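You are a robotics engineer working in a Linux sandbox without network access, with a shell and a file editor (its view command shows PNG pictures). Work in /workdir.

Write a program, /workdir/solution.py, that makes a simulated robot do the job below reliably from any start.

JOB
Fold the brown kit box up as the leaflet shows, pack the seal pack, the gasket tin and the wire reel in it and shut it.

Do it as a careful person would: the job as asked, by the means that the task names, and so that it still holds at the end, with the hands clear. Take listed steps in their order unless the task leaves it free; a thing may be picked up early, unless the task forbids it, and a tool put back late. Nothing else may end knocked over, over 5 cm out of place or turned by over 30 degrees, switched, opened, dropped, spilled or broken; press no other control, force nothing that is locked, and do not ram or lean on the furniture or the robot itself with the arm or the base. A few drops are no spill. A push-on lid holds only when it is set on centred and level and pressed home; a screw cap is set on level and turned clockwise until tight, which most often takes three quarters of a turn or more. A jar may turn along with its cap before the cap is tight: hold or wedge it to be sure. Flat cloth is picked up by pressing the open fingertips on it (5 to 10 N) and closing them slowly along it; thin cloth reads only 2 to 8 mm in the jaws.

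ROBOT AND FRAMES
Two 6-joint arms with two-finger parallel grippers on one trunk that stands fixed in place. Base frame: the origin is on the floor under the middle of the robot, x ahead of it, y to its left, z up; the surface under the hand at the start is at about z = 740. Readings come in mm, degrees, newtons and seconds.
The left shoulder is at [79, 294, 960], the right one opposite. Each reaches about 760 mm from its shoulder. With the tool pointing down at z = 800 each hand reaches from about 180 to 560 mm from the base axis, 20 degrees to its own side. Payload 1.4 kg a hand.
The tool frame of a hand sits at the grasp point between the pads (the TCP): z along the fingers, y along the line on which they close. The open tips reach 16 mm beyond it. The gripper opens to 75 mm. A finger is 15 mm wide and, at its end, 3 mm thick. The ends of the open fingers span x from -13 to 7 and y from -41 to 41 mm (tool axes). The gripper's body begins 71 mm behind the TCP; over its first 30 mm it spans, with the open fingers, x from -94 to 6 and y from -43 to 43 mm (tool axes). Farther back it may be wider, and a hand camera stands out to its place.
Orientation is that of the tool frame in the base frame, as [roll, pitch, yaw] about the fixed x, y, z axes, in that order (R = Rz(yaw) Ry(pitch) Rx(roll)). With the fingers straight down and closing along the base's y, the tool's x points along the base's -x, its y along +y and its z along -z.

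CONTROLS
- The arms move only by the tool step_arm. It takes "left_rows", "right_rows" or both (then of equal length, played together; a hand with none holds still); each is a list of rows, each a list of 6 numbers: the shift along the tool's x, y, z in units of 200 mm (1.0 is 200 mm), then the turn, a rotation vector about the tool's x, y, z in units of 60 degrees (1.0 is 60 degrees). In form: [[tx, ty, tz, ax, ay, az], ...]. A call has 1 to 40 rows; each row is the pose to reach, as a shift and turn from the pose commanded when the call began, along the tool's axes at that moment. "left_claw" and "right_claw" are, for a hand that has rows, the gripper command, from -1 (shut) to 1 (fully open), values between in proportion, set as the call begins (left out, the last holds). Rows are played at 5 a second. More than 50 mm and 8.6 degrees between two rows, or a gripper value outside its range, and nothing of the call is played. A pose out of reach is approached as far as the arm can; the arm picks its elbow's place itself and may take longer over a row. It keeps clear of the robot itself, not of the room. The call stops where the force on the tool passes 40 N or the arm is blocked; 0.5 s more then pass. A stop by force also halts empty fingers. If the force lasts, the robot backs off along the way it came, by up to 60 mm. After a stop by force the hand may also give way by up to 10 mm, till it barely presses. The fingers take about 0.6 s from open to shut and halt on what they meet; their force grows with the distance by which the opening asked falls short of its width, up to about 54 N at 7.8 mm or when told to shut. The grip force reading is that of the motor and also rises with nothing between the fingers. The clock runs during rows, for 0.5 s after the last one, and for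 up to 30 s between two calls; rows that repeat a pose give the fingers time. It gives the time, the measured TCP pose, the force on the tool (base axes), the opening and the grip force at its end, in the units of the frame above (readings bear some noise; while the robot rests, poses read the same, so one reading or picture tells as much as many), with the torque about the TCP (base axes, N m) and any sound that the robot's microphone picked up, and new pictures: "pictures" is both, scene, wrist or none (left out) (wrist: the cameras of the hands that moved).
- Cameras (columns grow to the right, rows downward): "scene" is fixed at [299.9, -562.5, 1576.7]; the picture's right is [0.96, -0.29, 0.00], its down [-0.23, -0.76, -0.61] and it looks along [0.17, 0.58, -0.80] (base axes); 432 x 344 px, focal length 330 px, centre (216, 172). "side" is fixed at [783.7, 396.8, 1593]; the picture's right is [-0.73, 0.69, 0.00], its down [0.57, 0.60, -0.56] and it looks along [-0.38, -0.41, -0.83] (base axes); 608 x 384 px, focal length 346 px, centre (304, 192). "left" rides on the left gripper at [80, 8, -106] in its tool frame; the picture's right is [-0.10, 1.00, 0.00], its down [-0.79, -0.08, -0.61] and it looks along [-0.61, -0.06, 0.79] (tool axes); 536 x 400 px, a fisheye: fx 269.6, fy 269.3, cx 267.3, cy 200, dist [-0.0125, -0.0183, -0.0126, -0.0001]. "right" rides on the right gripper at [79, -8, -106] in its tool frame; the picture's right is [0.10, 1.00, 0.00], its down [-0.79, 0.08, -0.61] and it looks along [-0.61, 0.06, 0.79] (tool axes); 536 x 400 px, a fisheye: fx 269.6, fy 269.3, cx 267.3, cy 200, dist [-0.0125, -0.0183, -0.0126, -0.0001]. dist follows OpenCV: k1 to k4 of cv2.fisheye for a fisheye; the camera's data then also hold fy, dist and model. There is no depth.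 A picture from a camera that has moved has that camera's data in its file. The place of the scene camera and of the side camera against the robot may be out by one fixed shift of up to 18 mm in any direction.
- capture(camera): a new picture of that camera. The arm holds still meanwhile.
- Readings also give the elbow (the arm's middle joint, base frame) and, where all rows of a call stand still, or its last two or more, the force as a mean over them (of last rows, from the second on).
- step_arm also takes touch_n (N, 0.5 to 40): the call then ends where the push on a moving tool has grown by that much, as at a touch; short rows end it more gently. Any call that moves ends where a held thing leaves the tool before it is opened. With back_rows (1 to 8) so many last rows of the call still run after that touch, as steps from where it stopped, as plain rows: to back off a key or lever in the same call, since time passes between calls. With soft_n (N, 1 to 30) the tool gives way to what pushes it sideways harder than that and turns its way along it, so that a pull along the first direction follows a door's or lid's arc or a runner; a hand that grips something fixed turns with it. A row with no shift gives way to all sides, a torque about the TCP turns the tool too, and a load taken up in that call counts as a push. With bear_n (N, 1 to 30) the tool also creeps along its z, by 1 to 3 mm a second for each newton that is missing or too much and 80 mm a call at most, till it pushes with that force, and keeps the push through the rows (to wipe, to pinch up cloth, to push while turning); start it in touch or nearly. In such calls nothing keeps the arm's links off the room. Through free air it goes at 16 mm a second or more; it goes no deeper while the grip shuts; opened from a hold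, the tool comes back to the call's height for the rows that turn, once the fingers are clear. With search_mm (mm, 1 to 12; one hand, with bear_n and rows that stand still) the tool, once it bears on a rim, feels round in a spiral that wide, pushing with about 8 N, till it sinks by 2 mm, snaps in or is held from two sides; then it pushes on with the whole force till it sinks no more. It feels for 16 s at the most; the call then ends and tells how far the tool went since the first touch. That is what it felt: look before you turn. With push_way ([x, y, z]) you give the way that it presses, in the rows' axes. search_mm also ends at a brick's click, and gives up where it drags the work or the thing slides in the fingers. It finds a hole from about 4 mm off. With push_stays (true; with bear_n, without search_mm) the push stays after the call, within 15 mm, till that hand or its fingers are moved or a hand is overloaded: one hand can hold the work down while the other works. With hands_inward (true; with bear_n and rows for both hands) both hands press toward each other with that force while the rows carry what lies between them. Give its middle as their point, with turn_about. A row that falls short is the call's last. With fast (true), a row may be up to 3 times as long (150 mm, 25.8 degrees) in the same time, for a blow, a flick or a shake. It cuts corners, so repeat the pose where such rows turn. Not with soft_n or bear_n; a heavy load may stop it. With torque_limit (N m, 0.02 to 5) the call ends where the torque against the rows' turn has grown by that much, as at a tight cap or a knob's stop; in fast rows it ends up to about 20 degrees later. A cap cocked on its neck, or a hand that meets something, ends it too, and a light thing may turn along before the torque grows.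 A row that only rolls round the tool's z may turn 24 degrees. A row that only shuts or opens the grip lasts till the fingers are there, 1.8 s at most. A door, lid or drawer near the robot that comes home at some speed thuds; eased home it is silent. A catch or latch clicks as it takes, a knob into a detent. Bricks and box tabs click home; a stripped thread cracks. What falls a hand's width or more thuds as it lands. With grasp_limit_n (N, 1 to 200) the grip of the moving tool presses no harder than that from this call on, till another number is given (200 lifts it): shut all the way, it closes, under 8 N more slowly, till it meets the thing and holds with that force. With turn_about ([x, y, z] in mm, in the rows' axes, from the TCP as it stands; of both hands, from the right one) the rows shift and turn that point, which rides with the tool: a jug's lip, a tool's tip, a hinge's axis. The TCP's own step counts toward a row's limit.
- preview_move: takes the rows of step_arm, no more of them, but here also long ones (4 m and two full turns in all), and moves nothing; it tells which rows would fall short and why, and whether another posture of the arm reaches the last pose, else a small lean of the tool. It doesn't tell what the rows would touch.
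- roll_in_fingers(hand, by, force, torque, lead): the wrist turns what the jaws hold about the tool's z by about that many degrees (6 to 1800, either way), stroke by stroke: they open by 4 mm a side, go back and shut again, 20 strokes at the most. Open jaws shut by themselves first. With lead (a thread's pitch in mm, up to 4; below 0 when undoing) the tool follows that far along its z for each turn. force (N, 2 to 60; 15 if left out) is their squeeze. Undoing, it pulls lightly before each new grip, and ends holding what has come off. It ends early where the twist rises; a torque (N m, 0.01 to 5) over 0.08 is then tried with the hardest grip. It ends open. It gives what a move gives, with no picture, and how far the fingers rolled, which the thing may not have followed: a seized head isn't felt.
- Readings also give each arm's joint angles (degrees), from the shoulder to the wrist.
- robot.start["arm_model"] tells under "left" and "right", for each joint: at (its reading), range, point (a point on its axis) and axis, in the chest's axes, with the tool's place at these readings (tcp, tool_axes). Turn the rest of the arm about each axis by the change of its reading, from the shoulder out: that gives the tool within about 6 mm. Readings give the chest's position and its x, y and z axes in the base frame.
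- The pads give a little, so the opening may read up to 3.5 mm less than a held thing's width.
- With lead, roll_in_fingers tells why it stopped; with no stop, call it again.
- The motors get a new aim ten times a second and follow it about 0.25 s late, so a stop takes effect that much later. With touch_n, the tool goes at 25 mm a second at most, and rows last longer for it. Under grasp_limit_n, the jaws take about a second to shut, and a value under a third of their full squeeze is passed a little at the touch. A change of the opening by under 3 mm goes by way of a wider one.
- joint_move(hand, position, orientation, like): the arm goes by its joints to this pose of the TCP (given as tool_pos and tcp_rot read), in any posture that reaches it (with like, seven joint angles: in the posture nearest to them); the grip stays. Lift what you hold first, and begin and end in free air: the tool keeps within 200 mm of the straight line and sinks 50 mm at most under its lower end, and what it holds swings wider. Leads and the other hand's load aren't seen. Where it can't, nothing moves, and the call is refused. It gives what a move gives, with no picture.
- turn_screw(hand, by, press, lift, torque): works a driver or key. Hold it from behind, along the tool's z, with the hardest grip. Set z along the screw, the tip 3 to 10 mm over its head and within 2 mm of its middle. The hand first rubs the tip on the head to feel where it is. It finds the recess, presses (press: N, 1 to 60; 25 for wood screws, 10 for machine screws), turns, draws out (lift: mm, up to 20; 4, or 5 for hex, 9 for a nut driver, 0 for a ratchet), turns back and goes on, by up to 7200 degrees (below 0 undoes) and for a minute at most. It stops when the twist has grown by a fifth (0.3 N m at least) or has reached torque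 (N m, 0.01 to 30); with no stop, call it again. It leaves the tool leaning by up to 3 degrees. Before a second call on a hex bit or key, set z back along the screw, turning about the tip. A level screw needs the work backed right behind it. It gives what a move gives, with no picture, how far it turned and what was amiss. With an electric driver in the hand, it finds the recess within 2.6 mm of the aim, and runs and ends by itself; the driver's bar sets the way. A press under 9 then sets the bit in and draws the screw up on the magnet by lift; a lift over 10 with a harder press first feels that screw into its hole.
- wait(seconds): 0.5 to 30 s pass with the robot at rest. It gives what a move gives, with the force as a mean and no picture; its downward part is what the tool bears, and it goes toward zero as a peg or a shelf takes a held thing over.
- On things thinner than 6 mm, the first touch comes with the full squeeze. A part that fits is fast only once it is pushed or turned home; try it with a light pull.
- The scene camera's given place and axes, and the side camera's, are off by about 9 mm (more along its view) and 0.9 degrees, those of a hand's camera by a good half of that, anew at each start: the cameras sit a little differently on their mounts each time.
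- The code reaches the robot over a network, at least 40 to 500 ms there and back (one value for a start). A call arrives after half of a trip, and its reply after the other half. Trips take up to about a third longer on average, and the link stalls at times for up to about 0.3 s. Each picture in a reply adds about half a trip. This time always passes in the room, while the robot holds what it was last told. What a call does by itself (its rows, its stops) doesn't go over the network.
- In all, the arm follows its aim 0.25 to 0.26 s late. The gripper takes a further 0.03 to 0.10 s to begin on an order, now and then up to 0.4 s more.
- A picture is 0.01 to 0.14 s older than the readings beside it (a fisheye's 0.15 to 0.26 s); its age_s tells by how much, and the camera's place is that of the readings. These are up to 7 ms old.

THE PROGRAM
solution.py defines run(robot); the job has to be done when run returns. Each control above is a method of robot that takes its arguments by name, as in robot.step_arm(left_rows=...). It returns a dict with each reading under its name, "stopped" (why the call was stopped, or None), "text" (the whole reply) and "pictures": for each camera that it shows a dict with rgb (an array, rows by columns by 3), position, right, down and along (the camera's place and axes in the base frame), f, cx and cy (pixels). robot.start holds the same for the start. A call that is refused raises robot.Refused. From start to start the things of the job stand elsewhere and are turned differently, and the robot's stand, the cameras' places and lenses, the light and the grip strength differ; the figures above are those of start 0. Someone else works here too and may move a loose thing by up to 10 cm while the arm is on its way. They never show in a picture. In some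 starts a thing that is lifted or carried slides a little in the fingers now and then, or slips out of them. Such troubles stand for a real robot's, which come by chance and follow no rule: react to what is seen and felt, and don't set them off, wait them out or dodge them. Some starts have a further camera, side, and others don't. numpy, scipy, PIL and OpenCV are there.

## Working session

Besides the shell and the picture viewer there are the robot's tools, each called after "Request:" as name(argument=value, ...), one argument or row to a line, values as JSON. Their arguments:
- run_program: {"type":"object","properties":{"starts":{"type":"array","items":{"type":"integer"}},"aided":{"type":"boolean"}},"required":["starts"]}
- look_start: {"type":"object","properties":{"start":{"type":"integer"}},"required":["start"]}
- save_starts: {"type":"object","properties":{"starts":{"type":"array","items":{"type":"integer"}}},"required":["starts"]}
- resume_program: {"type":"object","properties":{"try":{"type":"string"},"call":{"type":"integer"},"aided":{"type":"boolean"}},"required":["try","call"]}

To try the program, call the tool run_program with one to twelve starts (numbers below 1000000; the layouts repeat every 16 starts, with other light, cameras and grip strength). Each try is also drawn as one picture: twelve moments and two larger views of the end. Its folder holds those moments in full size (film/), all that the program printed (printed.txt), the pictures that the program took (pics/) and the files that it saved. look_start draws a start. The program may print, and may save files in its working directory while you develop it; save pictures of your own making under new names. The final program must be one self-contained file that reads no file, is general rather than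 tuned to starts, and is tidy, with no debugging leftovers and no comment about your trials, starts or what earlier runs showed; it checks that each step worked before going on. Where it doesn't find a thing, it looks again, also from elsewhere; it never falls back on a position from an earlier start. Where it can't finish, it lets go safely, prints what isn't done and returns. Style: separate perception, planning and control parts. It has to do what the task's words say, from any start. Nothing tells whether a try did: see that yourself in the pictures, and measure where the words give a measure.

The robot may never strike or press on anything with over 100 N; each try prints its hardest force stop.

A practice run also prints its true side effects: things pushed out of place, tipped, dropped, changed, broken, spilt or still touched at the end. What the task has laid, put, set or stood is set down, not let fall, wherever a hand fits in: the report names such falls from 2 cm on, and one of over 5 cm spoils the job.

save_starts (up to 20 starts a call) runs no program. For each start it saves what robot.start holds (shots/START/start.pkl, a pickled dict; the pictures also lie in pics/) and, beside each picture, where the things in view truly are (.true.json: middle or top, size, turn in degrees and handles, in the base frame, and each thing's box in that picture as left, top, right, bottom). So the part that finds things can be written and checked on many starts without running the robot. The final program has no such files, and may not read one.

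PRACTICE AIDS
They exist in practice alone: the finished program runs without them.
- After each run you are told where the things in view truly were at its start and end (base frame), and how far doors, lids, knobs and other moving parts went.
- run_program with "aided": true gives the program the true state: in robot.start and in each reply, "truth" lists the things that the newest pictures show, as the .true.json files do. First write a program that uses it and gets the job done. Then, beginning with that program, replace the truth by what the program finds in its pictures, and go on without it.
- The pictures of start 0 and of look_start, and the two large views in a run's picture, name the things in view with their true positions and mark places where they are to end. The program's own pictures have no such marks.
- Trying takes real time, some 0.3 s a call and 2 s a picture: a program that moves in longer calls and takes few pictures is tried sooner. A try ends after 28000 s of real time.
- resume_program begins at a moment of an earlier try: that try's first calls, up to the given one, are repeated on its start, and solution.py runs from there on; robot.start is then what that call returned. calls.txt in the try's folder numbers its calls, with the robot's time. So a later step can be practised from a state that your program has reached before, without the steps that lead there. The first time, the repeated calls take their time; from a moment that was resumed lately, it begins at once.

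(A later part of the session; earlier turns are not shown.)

```bash
cd /workdir && cat src/10_geometry.py src/20_box.py src/30_camera.py
```

```text
import math

import cv2
import numpy as np
from scipy.ndimage import gaussian_filter1d
from scipy.optimize import least_squares
from scipy.spatial.transform import Rotation

HANDS = ("left", "right")
TABLE_Z = 740.0
X, Y, Z = np.eye(3)
TIP = np.array([3.0, 0, 16])  # between the fingertips, in the tool frame


# ---------------------------------------------------------------- geometry

def vec(*values):
    return np.array(values, float)


def unit(v):
    v = np.asarray(v, float)
    return v / np.linalg.norm(v)


def sin(degrees):
    return math.sin(math.radians(degrees))


def cos(degrees):
    return math.cos(math.radians(degrees))


def turn(axis, degrees):
    """Rotation matrix about a unit axis."""
    x, y, z = axis
    k = np.array([[0, -z, y], [z, 0, -x], [-y, x, 0]])
    return np.eye(3) + sin(degrees) * k + (1 - cos(degrees)) * (k @ k)


def from_rotvec(degrees):
    angle = math.sqrt(degrees[0] ** 2 + degrees[1] ** 2 + degrees[2] ** 2)
    return turn(np.asarray(degrees) / angle, angle) if angle > 1e-9 else np.eye(3)


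def to_rotvec(matrix):
    return Rotation.from_matrix(matrix).as_rotvec(degrees=True)


class Pose:
    """A rigid placement: position p (mm) and axes R."""

    def __init__(self, p=(0, 0, 0), R=None):
        self.p = np.array(p, float)
        self.R = np.eye(3) if R is None else R

    def __matmul__(self, other):
        return Pose(self.p + self.R @ other.p, self.R @ other.R)

    def __call__(self, points):
        return np.asarray(points, float) @ self.R.T + self.p

    def inverse(self):
        return Pose(-self.R.T @ self.p, self.R.T)

    def shifted(self, shift):
        return Pose(self.p + shift, self.R)

    def towards(self, other, share):
        return Pose(self.p + (other.p - self.p) * share,
                    self.R @ from_rotvec(to_rotvec(self.R.T @ other.R) * share))

    def gap(self, other):
        """Distance (mm) and angle (degrees) to another pose."""
        return np.linalg.norm(other.p - self.p), np.linalg.norm(to_rotvec(self.R.T @ other.R))


class Push(Pose):
    """A tool pose at which the fingertips are to exert a force (N)."""

    def __init__(self, pose, force):
        super().__init__(pose.p, pose.R)
        self.force = np.array(force, float)


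def small_pose(six):
    return Pose(six[:3], from_rotvec(six[3:6]))


def table_pose(x, y, yaw):
    return Pose((x, y, TABLE_Z), turn(Z, yaw))


def tool_axes(along, camera_side):
    """Tool axes with the fingers along one direction and the camera towards another."""
    z = unit(along)
    x = unit(np.asarray(camera_side, float) - z * np.dot(camera_side, z))
    return np.column_stack([x, np.cross(z, x), z])


class Kinematics:
    """One arm as its motors see it, and a calibrated map to where the tool truly is."""

    # prior spread of: joint zeros, sag per N m, foot of the arm, camera mount
    SPREAD = np.array([2.5] * 6 + [0.05, 0.08, 0.08, 0.6, 0.6, 0.2] + [6] * 3 + [0.6] * 3 + [5] * 3 + [0.5] * 3)

    STIFFNESS = vec(80, 80, 80, 10, 10, 10)  # N m per radian

    def __init__(self, start, hand):
        model = start["arm_model"][hand]
        used = [i for i, axis in enumerate(model["axis"]) if np.linalg.norm(axis) > 0.5]
        chest = Pose(start["chest position"], np.array(start["chest axes"]).T)
        self.used = used
        self.home = np.array(model["at"])[used]
        self.limits = np.array(model["range"])[used]
        self.points = chest(np.array(model["point"])[used])
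        self.axes = [unit(chest.R @ model["axis"][i]) for i in used]
        axes = Rotation.from_matrix(chest.R @ np.array(model["tool_axes"]).T).as_matrix()
        self.tool = Pose(chest(model["tcp"]), axes)
        self.errors = np.zeros(len(self.SPREAD))
        self.mount = Pose()
        self.tool_in_camera = Pose()

    def chain(self, joints):
        """Tool pose, and a point and the direction of each joint's axis."""
        R, t, points, axes = np.eye(3), np.zeros(3), [], []
        for point, axis, angle in zip(self.points, self.axes, joints - self.home):
            p, a = R @ point + t, R @ axis
            step = turn(a, angle)
            R, t = step @ R, step @ (t - p) + p
            points.append(p)
            axes.append(a)
        return Pose(t, R) @ self.tool, np.array(points), np.array(axes)

    def solve(self, pose, joints=None, spare=0):
        """Joint angles for a pose, and by how much they miss it. At a limit the tool leans about its fingertips."""
        joints = np.array(self.home if joints is None else joints, float)
        low, high = self.limits[:, 0] + spare, self.limits[:, 1] - spare
        weights = np.ones(6)
        for _ in range(40):
            tool, points, axes = self.chain(joints)
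            tip = tool(TIP)
            miss = np.r_[pose(TIP) - tip, 3.5 * to_rotvec(pose.R @ tool.R.T)]
            jacobian = np.vstack([np.cross(axes, tip - points).T, 200 * axes.T]) * weights[:, None]
            for _ in range(4):
                step = np.degrees(np.linalg.solve(jacobian.T @ jacobian + 30 * np.eye(6), jacobian.T @ (miss * weights)))
                held = ((joints >= high) & (step > 0)) | ((joints <= low) & (step < 0))
                if not held.any():
                    break
                jacobian[:, np.flatnonzero(held)[-1]] = 0
                jacobian[3:] *= 0.1 / weights[3]
                weights[3:] = 0.1
            joints = np.clip(joints + step * min(1, 20 / (np.abs(step).max() + 1e-9)), low, high)
            if np.abs(step).max() < 0.02:
                break
        return joints, np.linalg.norm(miss)

    def posture(self, joints):
        """Joint angles together with the rough gravity torque on each joint."""
        tool, points, axes = self.chain(joints)
        masses = [(tool((-44, 0, -110)), 10, 6), (points[3], 12, 3), (points[2], 16, 2)]
        torques = np.zeros(6)
        for centre, weight, carried_by in masses:
            arms = centre - points[:carried_by]
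            torques[:carried_by] += weight * (arms[:, 0] * axes[:carried_by, 1] - arms[:, 1] * axes[:carried_by, 0]) / 1000
        return joints, torques

    def camera_pose(self, posture, errors=None):
        errors = self.errors if errors is None else errors
        joints, torques = posture
        tool = self.chain(joints + errors[:6] + errors[6:12] * torques)[0]
        centre = Pose((400, 0, 800))
        foot = centre @ small_pose(errors[12:18]) @ centre.inverse()
        return foot @ tool @ Pose(errors[18:21]) @ self.mount @ Pose(R=from_rotvec(errors[21:24]))

    def true_pose(self, joints):
        return self.camera_pose(self.posture(joints)) @ self.tool_in_camera

    def joints_for(self, true, joints=None):
        """Joint readings at which the tool truly has this pose, with the elbow bent and room in the wrist for a push."""
        spare = vec(2, 2, 26, 2, 2, 2)
        joints = self.solve(true, joints, spare)[0]
        for _ in range(3):
            spare[3] = 2 + max(0, self.strain(joints, getattr(true, "force", np.zeros(3)))[3])
            joints = self.solve(self.chain(joints)[0] @ self.true_pose(joints).inverse() @ true, joints, spare)[0]
        return joints

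    def strain(self, joints, force):
        """How far the soft joints give way (degrees) while the tips exert a force."""
        tool, points, axes = self.chain(joints)
        return np.degrees(np.cross(axes, (tool(TIP) - points) / 1000) @ force / self.STIFFNESS)

    def force_for(self, joints, shift):
        """The force that it takes to move the tips by this much against the soft joints."""
        tool, points, axes = self.chain(joints)
        levers = np.cross(axes, tool(TIP) - points)
        return np.linalg.solve(levers.T @ (levers / self.STIFFNESS[:, None]), shift) * 1000

    def pushing(self, joints, force):
        """The command under which the tool stays at these joints while its tips exert a force."""
        return self.chain(np.clip(joints + self.strain(joints, force), *(self.limits + (0.5, -0.5)).T))[0]

# ---------------------------------------------------------------- the box

# Box frame: origin on the table under the middle of the base; u away from the robot, v from the lid to the front wall.
CARD = 3.0
NEAR, FAR = -1, 1
FRONT, BACK = 1, -1


class Panel:
    """A stiff piece of the blank: its outline when flat, and the crease that joins it to its parent."""

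    def __init__(self, parent, outline, crease=(0, 0), outward=(0, 1)):
        self.parent = parent
        self.outline = np.array([(u, v, CARD / 2) for u, v in outline])
        self.crease = vec(*crease, CARD / 2)
        self.outward = vec(*outward, 0)
        self.axis = np.cross(self.outward, Z)

    def fold(self, angle):
        R = turn(self.axis, angle)
        return Pose(self.crease - R @ self.crease, R)


def mirrored(half):
    return half + [(-u, v) for u, v in reversed(half)]


def side(s):
    return "near side" if s == NEAR else "far side"


def ear(s, t):
    return ("near " if s == NEAR else "far ") + ("front ear" if t == FRONT else "back ear")


def wing(s):
    return "near wing" if s == NEAR else "far wing"


def make_panels():
    panels = {
        "base": Panel(None, mirrored([(86.5, -81.5), (86.5, 81.5)])),
        "front wall": Panel("base", mirrored([(86.5, 81.5), (86.5, 130.4)]), (0, 81.5), (0, 1)),
        "wall top": Panel("front wall", mirrored([(84.5, 130.4), (84.5, 137.4)]), (0, 130.4), (0, 1)),
        "inner wall": Panel("wall top", mirrored([(83.5, 137.4), (80.5, 184.5), (65, 184.5), (64, 187.3), (30, 187.3),
                                                  (29, 184.5)]), (0, 137.4), (0, 1)),
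        "back wall": Panel("base", mirrored([(86.5, -130.5), (86.5, -81.5)]), (0, -81.5), (0, -1)),
        "lid": Panel("back wall", mirrored([(82, -283.5), (82, -130.5)]), (0, -130.5), (0, -1)),
        "flap": Panel("lid", mirrored([(64, -323.5), (77, -283.5)]), (0, -283.5), (0, -1)),
    }
    for s in (NEAR, FAR):
        def on_side(points):
            return [(s * u, v) for u, v in points][::s]
        panels[side(s)] = Panel("base", on_side([(86.5, -78.2), (135.5, -78.2), (135.5, 78.2), (86.5, 78.2)]),
                                (s * 86.5, 0), (s, 0))
        panels[ear(s, FRONT)] = Panel(side(s), on_side([(89, 78.2), (133.5, 78.2), (133.5, 117.5), (123, 137.3),
                                                        (89, 137.3)]), (0, 78.2), (0, 1))
        panels[ear(s, BACK)] = Panel(side(s), on_side([(89, -135.5), (123, -135.5), (133.3, -114), (133.3, -78.2),
                                                       (89, -78.2)]), (0, -78.2), (0, -1))
        panels[wing(s)] = Panel("lid", on_side([(82, -275.8), (121.7, -260.7), (121.7, -183.5), (112.5, -164.7),
                                                (103.5, -151.9), (94.7, -143.6), (82, -137.2)]), (s * 82, 0), (s, 0))
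    return panels


PANELS = make_panels()


def panel_pose(name, angles):
    """Takes points of the flat blank to where they are in the box frame at these crease angles."""
    panel = PANELS[name]
    if panel.parent is None:
        return Pose()
    return panel_pose(panel.parent, angles) @ panel.fold(angles.get(name, 0))



# ---------------------------------------------------------------- perception

class Camera:
    """A picture with its lens and its place."""

    def __init__(self, picture, pose=None):
        self.rgb = picture["rgb"].astype(np.float32)
        axes = np.column_stack([picture["right"], picture["down"], picture["along"]])
        self.pose = pose or Pose(picture["position"], Rotation.from_matrix(axes).as_matrix())
        self.focal = vec(picture["f"], picture.get("fy", picture["f"]))
        self.centre = vec(picture["cx"], picture["cy"])
        self.fisheye = picture["dist"] if picture.get("model") == "fisheye" else None

    def _stretch(self, angle):
        k, a2 = self.fisheye, angle * angle
        return 1 + a2 * (k[0] + a2 * (k[1] + a2 * (k[2] + a2 * k[3])))

    def project(self, points, pose=None):
        pose = pose or self.pose
        local = (points - pose.p) @ pose.R
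        if self.fisheye is None:
            return local[..., :2] / np.maximum(local[..., 2:], 1e-3) * self.focal + self.centre
        radius = np.hypot(local[..., 0], local[..., 1]) + 1e-9
        angle = np.minimum(np.arctan2(radius, local[..., 2]), 1.35)
        return local[..., :2] * (angle * self._stretch(angle) / radius)[..., None] * self.focal + self.centre

    def local_rays(self, pixels):
        m = (np.asarray(pixels, float) - self.centre) / self.focal
        radius = np.linalg.norm(m, axis=-1) + 1e-9
        angle = np.arctan(radius)
        if self.fisheye is not None:
            for _ in range(12):
                angle = np.minimum(radius / self._stretch(angle), 1.4)
        return np.concatenate([m * (np.sin(angle) / radius)[..., None], np.cos(angle)[..., None]], -1)

    def on_level(self, pixels, z):
        rays = self.local_rays(pixels) @ self.pose.R.T
        return self.pose.p + rays * ((z - self.pose.p[2]) / rays[..., 2])[..., None]

    def sees(self, pixels, margin=6):
        rows, columns = self.rgb.shape[:2]
        inside = ((pixels > margin) & (pixels < (columns - margin, rows - margin))).all(-1)
        if self.fisheye is not None:
            inside &= np.linalg.norm(pixels - self.centre, axis=-1) < 260 - margin
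        return inside


def sample(image, pixels):
    """Interpolated values of an image at an array of pixel positions."""
    flat = pixels.reshape(-1, 2).astype(np.float32)
    grid = np.vstack([flat, np.zeros((-len(flat) % 1024, 2), np.float32)]).reshape(-1, 1024, 2)
    values = cv2.remap(image, grid[..., 0], grid[..., 1], cv2.INTER_LINEAR)
    return values.reshape((-1,) + image.shape[2:])[:len(flat)].reshape(pixels.shape[:-1] + image.shape[2:])


FINGERTIPS = np.array([[5.5, -39, 16], [5.5, 39, 16]])


def find_fingertip(brightness, near):
    """Pixel of the point of a dark finger that reaches up the picture, or None."""
    x0, y0 = int(near[0]) - 32, int(near[1]) - 30
    window = cv2.resize(brightness[y0:y0 + 72, x0:x0 + 64], None, fx=4, fy=4, interpolation=cv2.INTER_CUBIC)
    dark = np.percentile(window[-40:], 10)
    labels = cv2.connectedComponents((window < dark + 35).astype(np.uint8))[1]
    if not labels[-1].any():
        return None
    ys, xs = np.nonzero(labels == np.bincount(labels[-1][labels[-1] > 0]).argmax())
    top = ys.min()
    column = xs[ys == top][0]
    if top < 12 or top > 240 or column < 10:
        return None
    behind = np.median(window[max(0, top - 24):top - 6, column - 10:column + 10])
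    labels = cv2.connectedComponents((window[top - 10:top + 30] < (dark + behind) / 2).astype(np.uint8))[1]
    label = labels[-1, int(xs[ys == top + 29].mean())]
    ys, xs = np.nonzero(labels == label)
    if label == 0 or behind < dark + 50 or np.ptp(xs) > 70:
        return None
    return vec(x0 + (xs[ys < ys.min() + 8].mean() + 0.5) / 4 - 0.5, y0 + (top - 10 + ys.min()) / 4 - 0.5)


def locate_tool(cameras, mount):
    """The tool's pose in the frame of its camera, from the open fingertips in its pictures."""
    camera, tips = cameras[0], []
    for near in camera.project(FINGERTIPS, mount):
        found = [find_fingertip(c.rgb.max(-1), near) for c in cameras]
        found = [pixel for pixel in found if pixel is not None]
        if not found:
            return None
        tips.append(np.median(found, 0))

    def misfit(d):
        return np.r_[(camera.project(FINGERTIPS, mount @ small_pose(d)) - tips).ravel() / 0.3, d[:3] / 6, d[3:] / 0.5]

    return (mount @ small_pose(least_squares(misfit, np.zeros(6)).x)).inverse()
```

```bash
cd /workdir && cat src/40_plan.py src/60_arms.py dev/rig.py
```

```text
# ---------------------------------------------------------------- planning: free paths

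def hand_spheres(opening):
    """Spheres (x, y, z, radius) in the tool frame that cover a hand."""
    spheres = [(x, y, -86, 19) for x in (-79, -44, -9) for y in (-28, 0, 28)]
    spheres += [(-44, 0, z, 31) for z in (-118, -145, -175)]
    spheres += [(x, 0, -122, 9) for x in (0, 20, 40, 60)] + [(83, 0, -117, 20)]
    for sign in (-1, 1):
        spheres += [(x, sign * (opening / 2 + 12), -64, 13) for x in (-84, -64, -44, -24, -4)]
        for height, radius in ((3, 3), (10, 4), (20, 5), (32, 6), (46, 8), (60, 9)):
            for x in np.linspace(6 - radius, min(6 - radius, radius - 0.87 * height), 1 + height // 15):
                spheres.append((x, sign * (opening / 2 + 0.8 * radius), 16 - height, radius))
    return np.array(spheres, float)


def distance_to_block(points, low, high):
    outside = np.maximum(np.maximum(low - points, points - high), 0)
    return np.sqrt((outside * outside).sum(-1))


class Router:
    """Finds joint paths on which the arms keep clear of each other, their stand, the table and the box."""

    STAND = (vec(-100, -415, 830), vec(202, 415, 896))
    MARGIN = 14

    def __init__(self, kinematics):
        self.kinematics = kinematics
        self.blocks = []

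    def avoid_box(self, pose, angles):
        self.blocks = []
        for name, panel in PANELS.items():
            low, high = panel.outline.min(0) - (0, 0, CARD / 2), panel.outline.max(0) + (0, 0, CARD / 2)
            self.blocks.append(((pose @ panel_pose(name, angles)).inverse(), low, high))

    def rest(self, hand):
        """Joints that hold a hand up on its own side."""
        y = 250 if hand == "left" else -250
        return self.kinematics[hand].solve(Pose((370, y, 930), tool_axes((0.25, 0, -1), -X)))[0]

    def body(self, hand, joints, spheres):
        kinematics = self.kinematics[hand]
        read, points, axes = kinematics.chain(joints)
        true = kinematics.true_pose(joints)
        points = points + true.p - read.p
        wrist = true((-44, 0, -166))
        motor = axes[4] * np.sign(axes[4] @ (points[4] - wrist))
        arm = [wrist + motor * 45, wrist + motor * 68] + [points[3] + (points[2] - points[3]) * k / 7 for k in range(8)]
        return np.vstack([true(spheres[:, :3]), arm]), np.r_[spheres[:, 3], 35, 35, 44, [37] * 7]

    def room(self, body):
        """Clearance of an arm from the table, the stand and the box."""
        centres, radii = body
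        gaps = [centres[:, 2] - TABLE_Z - CARD, distance_to_block(centres, *self.STAND)]
        gaps += [distance_to_block(frame(centres), low, high) for frame, low, high in self.blocks]
        return (np.min(gaps, 0) - radii).min()

    @staticmethod
    def apart(a, b):
        return (np.linalg.norm(a[0][:, None] - b[0], axis=-1) - a[1][:, None] - b[1]).min()

    def raised(self, hand, joints, height):
        """Joints with the tool this much higher, leaning outwards where the wrist needs it."""
        kinematics = self.kinematics[hand]
        tool, _, axes = kinematics.chain(joints)
        for lean in (0, 10, 20, 30):
            higher, miss = kinematics.solve(Pose(tool.p + height * Z, turn(axes[3], -lean) @ tool.R), joints)
            if miss < 1:
                break
        return higher

    def route(self, hand, start, goal, height, by_rest=False):
        """Joint angles in steps of at most 5 degrees."""
        stops = [start, goal]
        if height:
            tops = [self.kinematics[hand].chain(q)[0].p[2] for q in stops]
            stops[1:1] = [self.raised(hand, q, max(0, min(tops) + height - top)) for q, top in zip(stops, tops)]
        if by_rest:
            stops.insert(len(stops) // 2, self.rest(hand))
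        path = [start]
        for a, b in zip(stops, stops[1:]):
            steps = max(math.ceil((np.abs(b - a) * (1.3, 1.3, 1.3, 1, 1, 0.7)).max() / 5), 1)
            path += [a + (b - a) * k / steps for k in range(1, steps + 1)]
        return path

    def plan(self, now, goals, openings):
        """Equally long joint paths for both arms; an arm without a goal stays."""
        spheres = {hand: hand_spheres(openings[hand]) for hand in HANDS}
        routes = {}
        for hand in HANDS:
            options = [(0, False), (50, False), (110, False), (180, False), (80, True), (180, True)]
            paths = (self.route(hand, now[hand], goals[hand], *o) for o in options) if hand in goals else [[now[hand]]]
            scored = []
            for path in paths:
                bodies = [self.body(hand, joints, spheres[hand]) for joints in path]
                rooms = [self.room(body) for body in bodies]
                scored.append((min(rooms) - min(self.MARGIN, rooms[0], rooms[-1]), path, bodies))
            best = max(score for score, _, _ in scored)
            routes[hand] = [(path, bodies) for score, path, bodies in scored if score >= min(best, -1)]
        choices = []
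        for left, left_bodies in routes["left"]:
            for right, right_bodies in routes["right"]:
                steps, gap = self.interleave(left_bodies, right_bodies)
                plan = {"left": [left[i] for i, _ in steps], "right": [right[j] for _, j in steps]}
                choices.append((min(gap, -1), -len(steps), plan))
                if gap >= -1:
                    break
            if choices[-1][0] >= -1:
                break
        return max(choices, key=lambda choice: choice[:2])[2]

    def interleave(self, left, right):
        """Steps through two paths, one arm waiting for the other where needed, and the clearance that is missing."""
        gaps = np.array([[self.apart(a, b) for b in right] for a in left])
        gaps -= min(2 * self.MARGIN, gaps[0, 0], gaps[-1, -1])
        cost = np.full((len(left) + 1, len(right) + 1), np.inf)
        cost[0, 0] = 0
        for i in range(len(left)):
            for j in range(len(right)):
                cost[i + 1, j + 1] = 1 + min(gaps[i, j], 0) ** 2 + min(cost[i, j], cost[i, j + 1], cost[i + 1, j])
        steps = [(len(left) - 1, len(right) - 1)]
        while steps[0] != (0, 0):
            i, j = steps[0]
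            steps.insert(0, min([(i - 1, j - 1), (i - 1, j), (i, j - 1)], key=lambda s: cost[s[0] + 1, s[1] + 1]))
        return steps, min(gaps[step] for step in steps)


# ---------------------------------------------------------------- control: the arms

class Arms:
    """Moves the tools along true poses, and tells where they are and what the cameras see."""

    def __init__(self, robot):
        self.robot = robot
        self.readings = robot.start
        self.kinematics = {hand: Kinematics(robot.start, hand) for hand in HANDS}
        self.router = Router(self.kinematics)
        self.commanded = {hand: self.read(hand) for hand in HANDS}
        self.heard = ""
        for hand, kinematics in self.kinematics.items():
            kinematics.mount = self.read(hand).inverse() @ Camera(robot.start["pictures"][hand]).pose
            kinematics.tool_in_camera = kinematics.mount.inverse()

    def call(self, control, **arguments):
        reply = getattr(self.robot, control)(**arguments)
        if "left_tool_pos" in reply:
            self.readings = reply
        self.heard += reply["text"]
        return reply

    def read(self, hand):
        axes = Rotation.from_euler("xyz", self.readings[hand + "_tcp_rot"], degrees=True).as_matrix()
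        return Pose(self.readings[hand + "_tool_pos"], axes)

    def joints(self, hand):
        kinematics = self.kinematics[hand]
        return kinematics.solve(self.read(hand), np.array(self.readings[hand + "_joint angles"])[kinematics.used])[0]

    def tool(self, hand):
        return self.kinematics[hand].true_pose(self.joints(hand))

    def opening(self, hand):
        return self.readings[hand + "_gripper_width"]

    def wait(self, seconds):
        self.call("wait", seconds=seconds)

    def look(self, name):
        picture = self.call("capture", camera=name)["pictures"][name]
        if name not in HANDS:
            return Camera(picture)
        kinematics = self.kinematics[name]
        return Camera(picture, kinematics.camera_pose(kinematics.posture(self.joints(name))))

    def follow(self, paths, openings=None, step=30, hold=0, **options):
        """Straight moves through lists of poses, both hands in time with each other; False if cut short."""
        length = max(len(path) for path in paths.values())
        commands = {}
        for hand, path in paths.items():
            kinematics, joints = self.kinematics[hand], self.joints(hand)
            commands[hand] = []
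            for pose in path:
                joints = kinematics.joints_for(pose, joints)
                commands[hand].append(kinematics.pushing(joints, getattr(pose, "force", np.zeros(3))))
            commands[hand] = commands[hand] or [self.commanded[hand]]
            commands[hand] += commands[hand][-1:] * (max(length, 1) - len(commands[hand]))
        return self.play(commands, openings or {}, step, hold, options)

    def travel(self, goals, openings=None, hold=1):
        """Brings hands to poses (None: to rest) along free paths."""
        openings = openings or {}
        now = {hand: self.joints(hand) for hand in HANDS}
        goals = {hand: self.router.rest(hand) if pose is None else self.kinematics[hand].joints_for(pose)
                 for hand, pose in goals.items()}
        widest = {hand: max(self.opening(hand), openings.get(hand, 0)) for hand in HANDS}
        plan = self.router.plan(now, goals, widest)
        commands = {hand: [self.kinematics[hand].chain(joints)[0] for joints in plan[hand][1:]] for hand in goals}
        return self.play(commands, openings, 48, hold, {})

    def play(self, commands, openings, step, hold, options):
        rows = {hand: [] for hand in commands}
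        last = {hand: self.commanded[hand] for hand in commands}
        for poses in zip(*commands.values()):
            poses = dict(zip(commands, poses))
            count = max(math.ceil(max(np.divide(last[hand].gap(poses[hand]), (step, 8.4)))) for hand in poses) or 1
            for hand in poses:
                rows[hand] += [last[hand].towards(poses[hand], (k + 1) / count) for k in range(count)]
            last = poses
        rows = {hand: path + path[-1:] * hold for hand, path in rows.items()}
        for first in range(0, len(next(iter(rows.values()))), 40):
            arguments = dict(options)
            for hand, path in rows.items():
                moves = [self.commanded[hand].inverse() @ pose for pose in path[first:first + 40]]
                arguments[hand + "_rows"] = [np.r_[m.p / 200, to_rotvec(m.R) / 60].tolist() for m in moves]
                if hand in openings:
                    arguments[hand + "_claw"] = float(np.clip(openings[hand] / 37.5 - 1, -1, 1))
            reply = self.call("step_arm", **arguments)
            short = [hand for hand in rows if reply["stopped"] or f"{hand} hand out of reach" in reply["text"]]
            for hand, path in rows.items():
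                self.commanded[hand] = self.read(hand) if hand in short else path[first:first + 40][-1]
            if short:
                return False
        return True



import pickle, time, base64, io, sys
np.set_printoptions(precision=1, suppress=True, linewidth=170)
TN={'right side':'near side','left side':'far side','right front ear':'near front ear','left front ear':'far front ear','right back ear':'near back ear','left back ear':'far back ear','front wall':'front wall','wall top':'wall top','inner wall':'inner wall','back wall':'back wall','lid':'lid','lid flap':'flap','right lid wing':'near wing','left lid wing':'far wing'}
AB=dict(zip(TN.values(),'nS fS nFE fFE nBE fBE FW WT IW BW LID FL nW fW'.split()))
class _P(pickle.Pickler):
    def persistent_id(s,o): return ('cls',o.__name__) if isinstance(o,type) and globals().get(o.__name__) is o and o.__module__==__name__ else None
class _U(pickle.Unpickler):
    def persistent_load(s,p): return globals()[p[1]]
def enc(v):
    if isinstance(v,Pose): return ('POSE',v.p,v.R)
    if isinstance(v,Kinematics): return ('KIN',{k:enc(x) for k,x in v.__dict__.items()})
    if isinstance(v,dict): return {k:enc(x) for k,x in v.items() if k!='pictures'}
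    return v
def dec(v):
    if isinstance(v,tuple) and v and isinstance(v[0],str):
        if v[0]=='POSE': return Pose(v[1],v[2])
        if v[0]=='KIN': k=Kinematics.__new__(Kinematics); k.__dict__=dec(v[1]); return k
    if isinstance(v,dict): return {k:dec(x) for k,x in v.items()}
    return v
class Rig(Arms):
    def __init__(s,robot):
        s.truth={}; s.calls=0; s.log=[]; s.ang={}; s.note(robot.start); Arms.__init__(s,robot)
    def save(s,name):
        pickle.dump(enc({k:v for k,v in s.__dict__.items() if k not in('robot','log','router','heard')}),open(f'state_{name}.pkl','wb')); print('saved',name,'at call',s.calls)
    @classmethod
    def load(c,robot,blob):
        s=c.__new__(c); d=dec(pickle.loads(base64.b64decode(blob)))
        if 'kin' in d:
            d['kinematics']={h:dec(('KIN',v)) for h,v in d.pop('kin').items()}; d['commanded']=d.pop('cmd'); d['readings']=d.pop('last'); d['ang']={}
        s.__dict__=d; s.robot=robot; s.log=[]; s.heard=''; s.router=Router(s.kinematics); s.router.avoid_box(s.box,s.ang)
        return s
    def note(s,rep):
        for t in rep.get('truth') or []:
            s.truth[t['name']]=dict(t,call=s.calls)
            if t['name'][14:] in TN: s.ang[TN[t['name'][14:]]]=t['now']
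    def call(s,control,**kw):
        s.calls+=1; rep=Arms.call(s,control,**kw); s.note(rep)
        if control!='capture':
            extra=[l[:150] for l in rep['text'].split('\n') if not l.startswith(('left_','right_','chest','clock','left joints','right joints','stops so far'))]
            if extra: print('  #',s.calls,extra)
        else:
            c=kw['camera']; s.log.append(dict(call=s.calls,cam=c,pic=rep['pictures'][c],tools={h:enc(s.tool(h)) for h in HANDS},w={h:s.opening(h) for h in HANDS},pose=enc(s.kinematics[c].camera_pose(s.kinematics[c].posture(s.joints(c)))) if c in HANDS else None,truth=dict(s.truth),ang=dict(s.ang),box=enc(getattr(s,'box',None))))
        return rep
    def dump(s): pickle.dump(s.log,open('log.pkl','wb'))
    def st(s,h,pt=(3,0,16)):
        T=s.box.inverse()@s.tool(h)
        return f"{h[0]} tip{T(pt)} F{s.box.R.T@np.array(s.readings[h+'_contact_force'])}"
    def angles(s):
        b=s.truth['brown kit box']; out=[]
        for k,v in TN.items():
            t=s.truth.get('brown kit box '+k)
            if t and abs(t['now'])>1.4 and (t['call']>=s.peeked and abs(t['now']-getattr(s,'shown',{}).get(v,0))>.9): out.append(f"{AB[v]}={t['now']:.0f}"); s.shown=dict(getattr(s,'shown',{}),**{v:t['now']})
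        return ' '.join(out)+f" box{b['centre'][0]:.0f},{b['centre'][1]:.0f},{b['yaw']%360-180:.0f}"+(f" t{b['tilt']}" if b['tilt'] else '')
    def peek(s,label='',cams=('side',)):
        s.peeked=s.calls+1
        for c in cams: s.look(c)
        print(f'[{s.calls}]',label,s.angles()); s.router.avoid_box(s.box,s.ang)
def at(g,tip,along,side,pt=(3,0,16),F=None):
    R=tool_axes(along,side); T=g.box@Pose(np.array(tip,float)-R@np.array(pt,float),R)
    return T if F is None else Push(T,g.box.R@np.array(F,float))
def tbox(g):
    b=g.truth['brown kit box']; return table_pose(b['centre'][0],b['centre'][1],b['yaw']%360-180)
def retruth(g): g.box=g.off@tbox(g); g.router.avoid_box(g.box,g.ang)
def setoff(g): g.off=g.box@tbox(g).inverse()
```

```bash
cd /workdir && cat dev/man.py dev/e.py dev/mk.py dev/lib.py dev/audit.py
```

```text
def tip(g,h,pt=TIP): return (g.box.inverse()@g.tool(h))(pt)
class Hold:
    def __init__(s,g,h,p,along,cam,N=16): s.__dict__.update(locals()); s.p=vec(p[0],p[1],3)
    def pose(s,dz=0,F=None): return at(s.g,s.p+dz*Z,s.along,s.cam,TIP,F)
    def press(s,fu=0,fv=0): return s.pose(0,(fu,fv,-s.N))
    def down(s): return [s.pose(0),s.press()]
    def up(s,dz=30):
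        s.p[:2]=tip(s.g,s.h)[:2]; return [s.pose(0),s.pose(dz)]
HU=-20
def handle(g,t,push=0,bend=0,F=0):
    """pinch on the flap, lid at angle t"""
    d=vec(0,-cos(t),sin(t)); e=vec(0,-cos(t+bend),sin(t+bend))
    return at(g,vec(HU,-130.5,1.5)+153*d+14*e,-e+.1*X,(-1,0,0),TIP,-push*d+F*np.cross(d,X))
def lift_lid(g):
    H=Hold(g,'left',(0,-10),(.08,-.33,-1),(0,1,0),18); pt=(3,-38,16); F=7
    R=lambda v,z,F=None,tilt=10: at(g,(0,v,z),(0.1,sin(tilt),-cos(tilt)),(-1,0,0),pt,F)
    g.travel({'left':H.pose(25),'right':R(-332,20)},{'right':75,'left':0})
    g.follow({'left':H.down(),'right':[R(-329,0),R(-328,0,(0,0,-3))]},step=6,hold=1)
    g.follow({'right':[R(-324,0,(0,F,-3))],'left':[H.press(0,-F*.4)]},step=8,hold=1); print(g.st('right',pt))
    def arc(t,f=F,n=1.):
        r=242-t*t/200
        return R(-81.5-r*cos(t),r*sin(t),(0,f*cos(t)+n*sin(t),n*cos(t)-f*sin(t)))
    g.follow({'right':[arc(3)]},step=5); print(g.st('right',pt))
    g.follow({'right':[arc(8),arc(14),arc(20),arc(28),arc(36,5),arc(40,4.5)]},step=10); print(g.st('right',pt),end=' '); g.peek()
    g.follow({'right':[arc(30,3,0),R(-338,70,None,30),R(-335,6,None,45)],'left':[H.press()]},step=25); g.peek('off')
    g.follow({'right':[R(-305,6,None,45),R(-290,50,None,45),handle(g,57)]},step=20); print(g.st('right'),end=' '); g.peek()
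    g.follow({'right':[handle(g,57)]},{'right':1.5},hold=4); print(g.opening('right'),g.readings['right_gripper_force'])
    g.follow({'right':[handle(g,t,3,0,1) for t in (65,75,90)]},step=25); print(g.st('right'),end=' '); g.peek()
    return H
def stick(g,s,a,lean,F=0):
    R=turn(Y,s*a); c=vec(s*86.5,0,1.5); p=c+R@(vec(HU,-130.5,168.5)-c)
    return at(g,p,(sin(lean),0,-cos(lean)),(-1,0,0),TIP,np.cross(Y,unit(p-c)*[1,0,1])*s*F)
def roll_sides(g,H):
    g.follow({'left':H.up()},step=12)
    for s,lean in ((1,14),(-1,38)):
        H=Hold(g,'left',(s*110,15),(.1,-.55,-1),(0,1,0),18)
        g.travel({'left':H.pose(25)}); g.follow({'left':H.down()},step=8)
        g.follow({'right':[stick(g,s,a,lean,2.5) for a in (8,16,24,32,40,48)]},step=15); g.wait(4); print(g.st('right'),end=' '); g.peek('roll')
        g.follow({'right':[stick(g,s,36,lean),stick(g,s,24,lean,-1)]},step=30); g.peek('rest')
        g.follow({'left':H.up(45)},step=12)
        g.follow({'right':[stick(g,s,12,lean+12*s),stick(g,s,0,lean+24*s)]},step=30); g.peek('back',('side','right'))
    H=Hold(g,'left',(0,20),(.08,-.5,-1),(0,1,0),14)
    g.travel({'left':H.pose(25)}); g.follow({'left':H.down()},step=8)
    g.follow({'right':[handle(g,t,0,max(0,50-t)) for t in (75,60,45,30,15,5,-2)]},step=30); g.wait(2); print(g.st('right'),end=' '); g.peek('down')
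    g.follow({'right':[handle(g,t,0,b) for t,b in ((12,30),)]},{'right':40},hold=2)
    g.follow({'right':[handle(g,12,0,30)@Pose((0,0,-50))]}); g.follow({'left':H.up()},step=12); g.peek('free',('side','scene'))
def sweep_side(g,s,top=160,w=50,v=35):
    lu=.1 if s>0 else .15; lv=.6; pt=(6,s*w/2,16)
    def S(p,F=None): return at(g,p,(lu,-lv,-1),(-lu if s>0 else 0,lv,0),pt,F)
    H0=vec(s*86.5,v,1.5); d=lambda t: vec(s*cos(t),0,sin(t)); n=lambda t: vec(-s*sin(t),0,cos(t))
    up=unit(vec(-lu,lv,1))
    def P(t):
        if t<=90: return S(H0+49*d(t)-1.5*n(t)-14*up, vec(-s*np.interp(t,(22,45,90),(6,4,3)),0,np.interp(t,(22,60,90),(1.5,1,0))))
        return S(H0+37*d(t)-2*n(t)-vec(0,7,0),3.5*n(t))
    H=Hold(g,'right',(-55 if s>0 else 20,-20),(.1,.62,-1),(-1,0,0),20)
    g.travel({'left':S(vec(s*142,v-8,45)),'right':H.pose(25)},{'left':w,'right':0})
    g.follow({'right':H.down(),'left':[S(vec(s*142,v-8,5))]},step=10,hold=1)
    g.follow({'left':[P(22)],'right':[H.press(s*2)]},step=8); print(g.st('left',pt))
    g.follow({'left':[P(t) for t in (30,40,52,65,78,90)]},step=8); print(g.st('left',pt),end=' '); g.peek()
    g.follow({'right':[H.press(s*1.5)]})
    steer(g,'left',[(P(t),g.box.R@np.column_stack([n(t),d(t),Y])) for t in (95,105,115,125,135,145,153,top)],vec(4,0,0),True)
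    g.wait(5); print(g.st('left',pt),end=' '); g.peek()
    g.follow({'left':[S(H0+37*d(t)-5*n(t)) for t in (150,130,110)]+[S(vec(s*100,v,45)),S(vec(s*100,v+20,80))]},step=20)
    g.follow({'right':H.up(40)},step=12); g.peek('free',('side','left')); retruth(g)

def steer(g,h,stops,f,show=False,most=12):
    k=g.kinematics[h]
    for pose,frame in stops:
        for _ in range(3):
            g.follow({h:[Push(pose,frame@f)]},step=8)
            err=pose(TIP)-g.tool(h)(TIP)
            if show: g.look('side'); print('  f',f,'e',frame.T@err,round(g.ang['far side']),round(g.ang['near side']))
            f=f+.6*frame.T@k.force_for(g.joints(h),err); f*=min(1,most/np.linalg.norm(f))
            if np.linalg.norm(err)<6: break
    return f
def ear_grip(s,t,a,sd=86):
    if s>0: r,cam,lean=44,t,np.interp(a,(0,90,140),(.35,.3,.15))
    else: r,cam,lean=27,-t,np.interp(a,(0,90,140),(.1,-.05,-.1))
    R=tool_axes((-s,-t*lean,0),(0,cam,0)); p=vec(s*(86.5+22),t*(78.2+r),1.5)
    return panel_pose(ear(s,t),{side(s):sd,ear(s,t):a})@Pose(p-R@TIP,R)
def fold_ears(g,t,top=150,which=(1,-1)):
    h,o=('left','right') if t>0 else ('right','left')
    H=Hold(g,o,(0,-t*102),(.1,t*.5,-1),(-1,0,0),14)
    for k,s in enumerate(which):
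        P=lambda a,dz=0: g.box@ear_grip(s,t,a).shifted(dz*Z); a0=0 if s>0 else 14
        g.travel({h:P(a0,45),o:H.pose(25)} if k==0 else {h:P(a0,45)},{h:45,o:0})
        g.follow({o:H.down() if k==0 else [],h:[P(a0)]},step=15)
        g.follow({h:[P(a0)]},{h:0},hold=3); g.peek('pinch'); print(g.opening(h))
        g.follow({h:[P(a) for a in (30,50,70,90)]},step=15); g.peek('90')
        g.follow({h:[P(a) for a in (110,125,top)]},step=12); g.wait(5); g.peek('top'); print(g.st(h),g.box.inverse()(P(top)(TIP)))
        g.follow({h:[P(a) for a in (120,100,85)]},step=20); g.follow({h:[P(85)]},{h:30},hold=1); g.follow({h:[P(85,50)]}); g.peek('free')
    g.follow({o:H.up(60)},step=15); g.peek('',('side',h))
def front_up(g):
    H=Hold(g,'right',(-20,-25),(.1,.6,-1),(-1,0,0),20); w=50; pt=(3,w/2,16); F=7
    L=lambda v,z,F=None,tilt=10: at(g,(0,v,z),(0.1,-sin(tilt),-cos(tilt)),(-1,0,0),pt,F)
    g.travel({'right':H.pose(60),'left':L(194,20)},{'left':w,'right':0})
    g.follow({'right':[H.pose(10)]})
    g.follow({'right':H.down(),'left':[L(190,0),L(189,0,(0,0,-3))]},step=6,hold=1)
    g.follow({'left':[L(185,0,(0,-F,-3))],'right':[H.press(0,F*.4)]},step=8,hold=1); print(g.st('left',pt))
    arc=lambda t,f=F,n=1.5: L(81.5+103*cos(t),103*sin(t),(0,-f*cos(t)-n*sin(t),n*cos(t)-f*sin(t)))
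    g.follow({'left':[arc(5)]},step=4); print(g.st('left',pt),end=' '); g.peek()
    g.follow({'left':[arc(12),arc(20),arc(30),arc(40,6),arc(48,5)]},step=8); print(g.st('left',pt),end=' '); g.peek(); g.wait(2)
    g.follow({'left':[arc(35,3,0),L(195,45,None,25),L(196,3,None,30)]},step=20); g.peek('off')
    if g.ang['front wall']<7: return
    def S(t,r,f): return L(81.5+r*cos(t)+2*sin(t),1.5+r*sin(t)-2*cos(t),(0,-f*sin(t),f*cos(t)),np.interp(t,(0,60,90),(40,40,20)))
    g.follow({'left':[L(172,3,(0,-1,0),40),S(20,86,1.5),S(45,86,1.5),S(70,86,1.8),S(88,86,2)]},step=12); print(g.st('left',pt),end=' '); g.peek()
    def O(a):
        d=vec(0,cos(a),sin(a)); n=vec(0,-sin(a),cos(a)); p=vec(0,81.5,50.4)+(38*d)-3*n
        return L(p[1],p[2],None,20),g.box.R@np.column_stack([n,d,X])
    for a in (110,130,150,170,190):
        f=steer(g,'left',[O(a)],vec(3.5,0,0) if a==110 else f,most=7); print(f,g.st('left',pt),end=' '); g.peek()
    g.wait(4)
    g.follow({'left':[O(a)[0] for a in (160,130,100)]+[L(135,100,None,20),L(150,130,None,20)]},step=20); g.peek('free',('side','left'))
    return H
def run(robot):
    g=Rig.load(robot,STATE); retruth(g)
    H=Hold(g,'right',(-20,-25),(.1,.6,-1),(-1,0,0),20); w=50; pt=(3,w/2,16)
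    L=lambda v,z,F=None,tilt=10,lean=.1: at(g,(0,v,z),(lean,-sin(tilt),-cos(tilt)),(-1,0,0),pt,F)
    g.travel({'right':H.pose(60),'left':L(194,20)},{'left':w,'right':0})
    g.follow({'right':[H.pose(10)]}); g.follow({'right':H.down()},step=6)
    for tilt,lean,dn,F in ((10,.1,3,7),(10,.1,6,7),(20,.1,4,7),(10,-.05,4,7),(10,.3,4,7),(4,.1,4,7)):
        K=lambda v,z,F=None: L(v,z,F,tilt,lean); T=lambda: tip(g,'left',pt)[1:]
        g.follow({'left':[K(196,15)]}); g.follow({'left':[K(193,0),K(192,0,(0,0,-dn))]},step=6,hold=1); out=[tilt,lean,dn,T()]
        for f in (3,F):
            g.follow({'left':[K(185,0,(0,-f,-dn))],'right':[H.press(0,f*.4)]},step=8,hold=1); out.append(T())
        g.follow({'left':[K(184,11,(0,-F,1.5))]},step=4); g.look('side'); print(*out,T(),g.ang['front wall'])
        g.follow({'left':[K(185,3,(0,-3,0)),K(196,8)],'right':[H.press()]}); g.look('side'); retruth(g)
    g.dump()
import sys,glob,base64
# mk.py exp.py [state.pkl]
s=''.join(open(f).read() for f in sorted(glob.glob('/workdir/src/*.py')))+open('/workdir/dev/rig.py').read()+open('/workdir/dev/man.py').read()
if len(sys.argv)>2: s+='\nSTATE=%r\n'%base64.b64encode(open(sys.argv[2],'rb').read())
open('/workdir/solution.py','w').write(s+open(sys.argv[1]).read())
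import glob
for f in sorted(glob.glob('/workdir/src/*.py'))+['/workdir/dev/rig.py','/workdir/dev/audit.py']: exec(compile(open(f).read(),f,'exec'))
def start(i): return pickle.load(open(f'/workdir/shots/{i}/start.pkl','rb'))
KIN={h:Kinematics(start(12),h) for h in HANDS}; BOX=table_pose(430,20,0)
def chk(label,states,n=4,skip=(),box=None):
    B=box or BOX
    print(label,worst([audit(KIN,B,{h:(B@T,w) for h,(T,w) in st.items()},ang,skip) for st,ang in states],n))
def chk2(label,states,n=4,skip=()):
    print(label,worst([audit(KIN,BOX@B,{h:(BOX@T,w) for h,(T,w) in st.items()},ang,skip) for st,ang,B in states],n))
RT=Router(KIN)
def G(tip,along,cam,F=(0,0,0),pt=TIP): return Push(grip(tip,along,cam,pt),F)
def arm(h,T,w,B,q=None):
    k=KIN[h]; q=k.joints_for(Push(B@T,B.R@getattr(T,'force',np.zeros(3))),q); qc=q+k.strain(q,B.R@getattr(T,'force',np.zeros(3))); sp=hand_spheres(w)
    return q,RT.body(h,q,sp),RT.body(h,qc,sp)
def apart(L,R,B=BOX,wl=0,wr=0):
    a=arm('left',L,wl,B); b=arm('right',R,wr,B); return round(RT.apart(a[1],b[1])),round(RT.apart(a[2],b[2]))
def room(h,T,w,B,ang=None,fingers=False):
    q,b,bc=arm(h,T,w,B); RT.blocks=[]
    if ang is not None: RT.avoid_box(B,ang)
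    sp=hand_spheres(w); keep=np.r_[(sp[:,2]<-50)|fingers,np.ones(10,bool)]
    stand=(distance_to_block(bc[0],*RT.STAND)-bc[1]).min()
    return round(RT.room((b[0][keep],b[1][keep]))),round(stand),round((B@T).gap(KIN[h].chain(q)[0])[1])
from scipy.spatial import cKDTree
def _hull(a,b,za,zb,n=7):
    # a,b: (x0,x1,y0,y1) at za, zb
    P=[]
    for t in np.linspace(0,1,n):
        x0,x1,y0,y1=np.array(a)*(1-t)+np.array(b)*t; z=za*(1-t)+zb*t
        for x in np.linspace(x0,x1,max(2,int((x1-x0)/9)+1)):
            for y in np.linspace(y0,y1,max(2,int(abs(y1-y0)/9)+1)): P.append((x,y,z))
    return np.array(P)
def _cyl(p,q,r):
    a=unit(q-p); e=unit(np.cross(a,[.3,.5,.8])); f=np.cross(a,e)
    return np.array([p+(q-p)*t+r*(cos(k)*e+sin(k)*f) for t in np.linspace(0,1,int(np.linalg.norm(q-p)/14)+2) for k in range(0,360,30)]+[p,q])
def hand_parts(w):
    D={}
    for sg,n in((1,'f+'),(-1,'f-')):
        D[n]=_hull((-1,6,sg*w/2,sg*(w/2+3)),(-62,6,sg*w/2,sg*(w/2+20)),16,-55,15)
    D['plate']=np.vstack([_hull((-94,6,sg*(w/2-5),sg*(w/2+24)),(-94,6,sg*(w/2-5),sg*(w/2+24)),-56,-72,2) for sg in(1,-1)])
    D['body']=np.vstack([_hull((-94,6,-43,43),(-94,6,-43,43),-71,-101,3),_cyl(vec(-44,0,-101),vec(-44,0,-195),30)])
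    D['cam']=np.vstack([_hull((66,98,-20,20),(66,98,-20,20),-100,-134,3),_cyl(vec(-15,0,-125),vec(70,0,-120),7)])
    return D
def arm_parts(kin,T,w,q=None):
    q,miss=kin.solve(T,q); _,pts,ax=kin.chain(q); D={k:T(v) for k,v in hand_parts(w).items()}
    c=T((-44,0,-166)); a=ax[4]*np.sign(ax[4]@(pts[4]-c))
    D['j5']=_cyl(c+a*30,c+a*92,33); D['j4']=_cyl(pts[3]-ax[3]*35,pts[3]+ax[3]*35,38); D['fore']=_cyl(pts[2],pts[3],36)
    return D,q,miss
def panel_dist(P,name,angles):
    L=panel_pose(name,angles).inverse()(P); o=PANELS[name].outline[:,:2]; e=np.roll(o,-1,0)-o
    d=L[:,None,:2]-o; t=np.clip((d*e).sum(-1)/(e*e).sum(-1),0,1); dd=np.linalg.norm(d-t[...,None]*e,axis=-1).min(1)
    y=d[...,1]; y2=np.roll(y,-1,1); cr=((y>0)!=(y2>0))&((d[...,0]-y/np.where(e[:,1]==0,1e-9,e[:,1])*e[:,0])<0); dd[cr.sum(1)%2==1]=0
    return np.hypot(dd,L[:,2]-1.5)-1.5
def audit(kin,box,state,angles={},skip=()):
    """state: {hand:(true pose,width)} -> list of (clearance, what)"""
    out=[];A={}
    for h,(T,w) in state.items():
        D,q,miss=arm_parts(kin[h],T,w); A[h]=D; lim=kin[h].limits; m=np.minimum(q-lim[:,0],lim[:,1]-q)
        out.append((-miss if miss>1 else m.min()*2,f'{h[0]}:J{m.argmin()+1}'))
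        for n,P in D.items():
            if n[:2] not in('f+','f-'): out.append((P[:,2].min()-740,f'{h[0]}:{n}/table'))
            d=np.maximum(np.maximum(P[:,0]-200,np.abs(P[:,1])-412),np.abs(P[:,2]-863)-30); out.append((d.min(),f'{h[0]}:{n}/slab'))
            if n in('plate','body','cam','j5') or (h+n) not in skip and h not in skip and n[0]=='f' and n!='fore':
                B=box.inverse()(P)
                for pn in PANELS:
                    if panel_pose(pn,angles)(PANELS[pn].outline)[:,2].max()>4 and (h+n+pn) not in skip: out.append((panel_dist(B,pn,angles).min(),f'{h[0]}:{n}/{pn}'))
    if len(A)==2:
        for n,P in A['left'].items():
            t=cKDTree(P)
            for n2,Q in A['right'].items(): out.append((t.query(Q)[0].min(),f'l:{n}/r:{n2}'))
    return sorted(out)
def worst(res,n=4):
    best={}
    for r in res:
        for d,k in r: best[k]=min(best.get(k,1e9),d)
    return ' '.join(f'{k}={d:.0f}' for k,d in sorted(best.items(),key=lambda kv:kv[1])[:n])
def grip(tip,along,camera,pt=(0,0,16)):
    R=tool_axes(along,camera); return Pose(np.array(tip,float)-R@np.array(pt,float),R)
```

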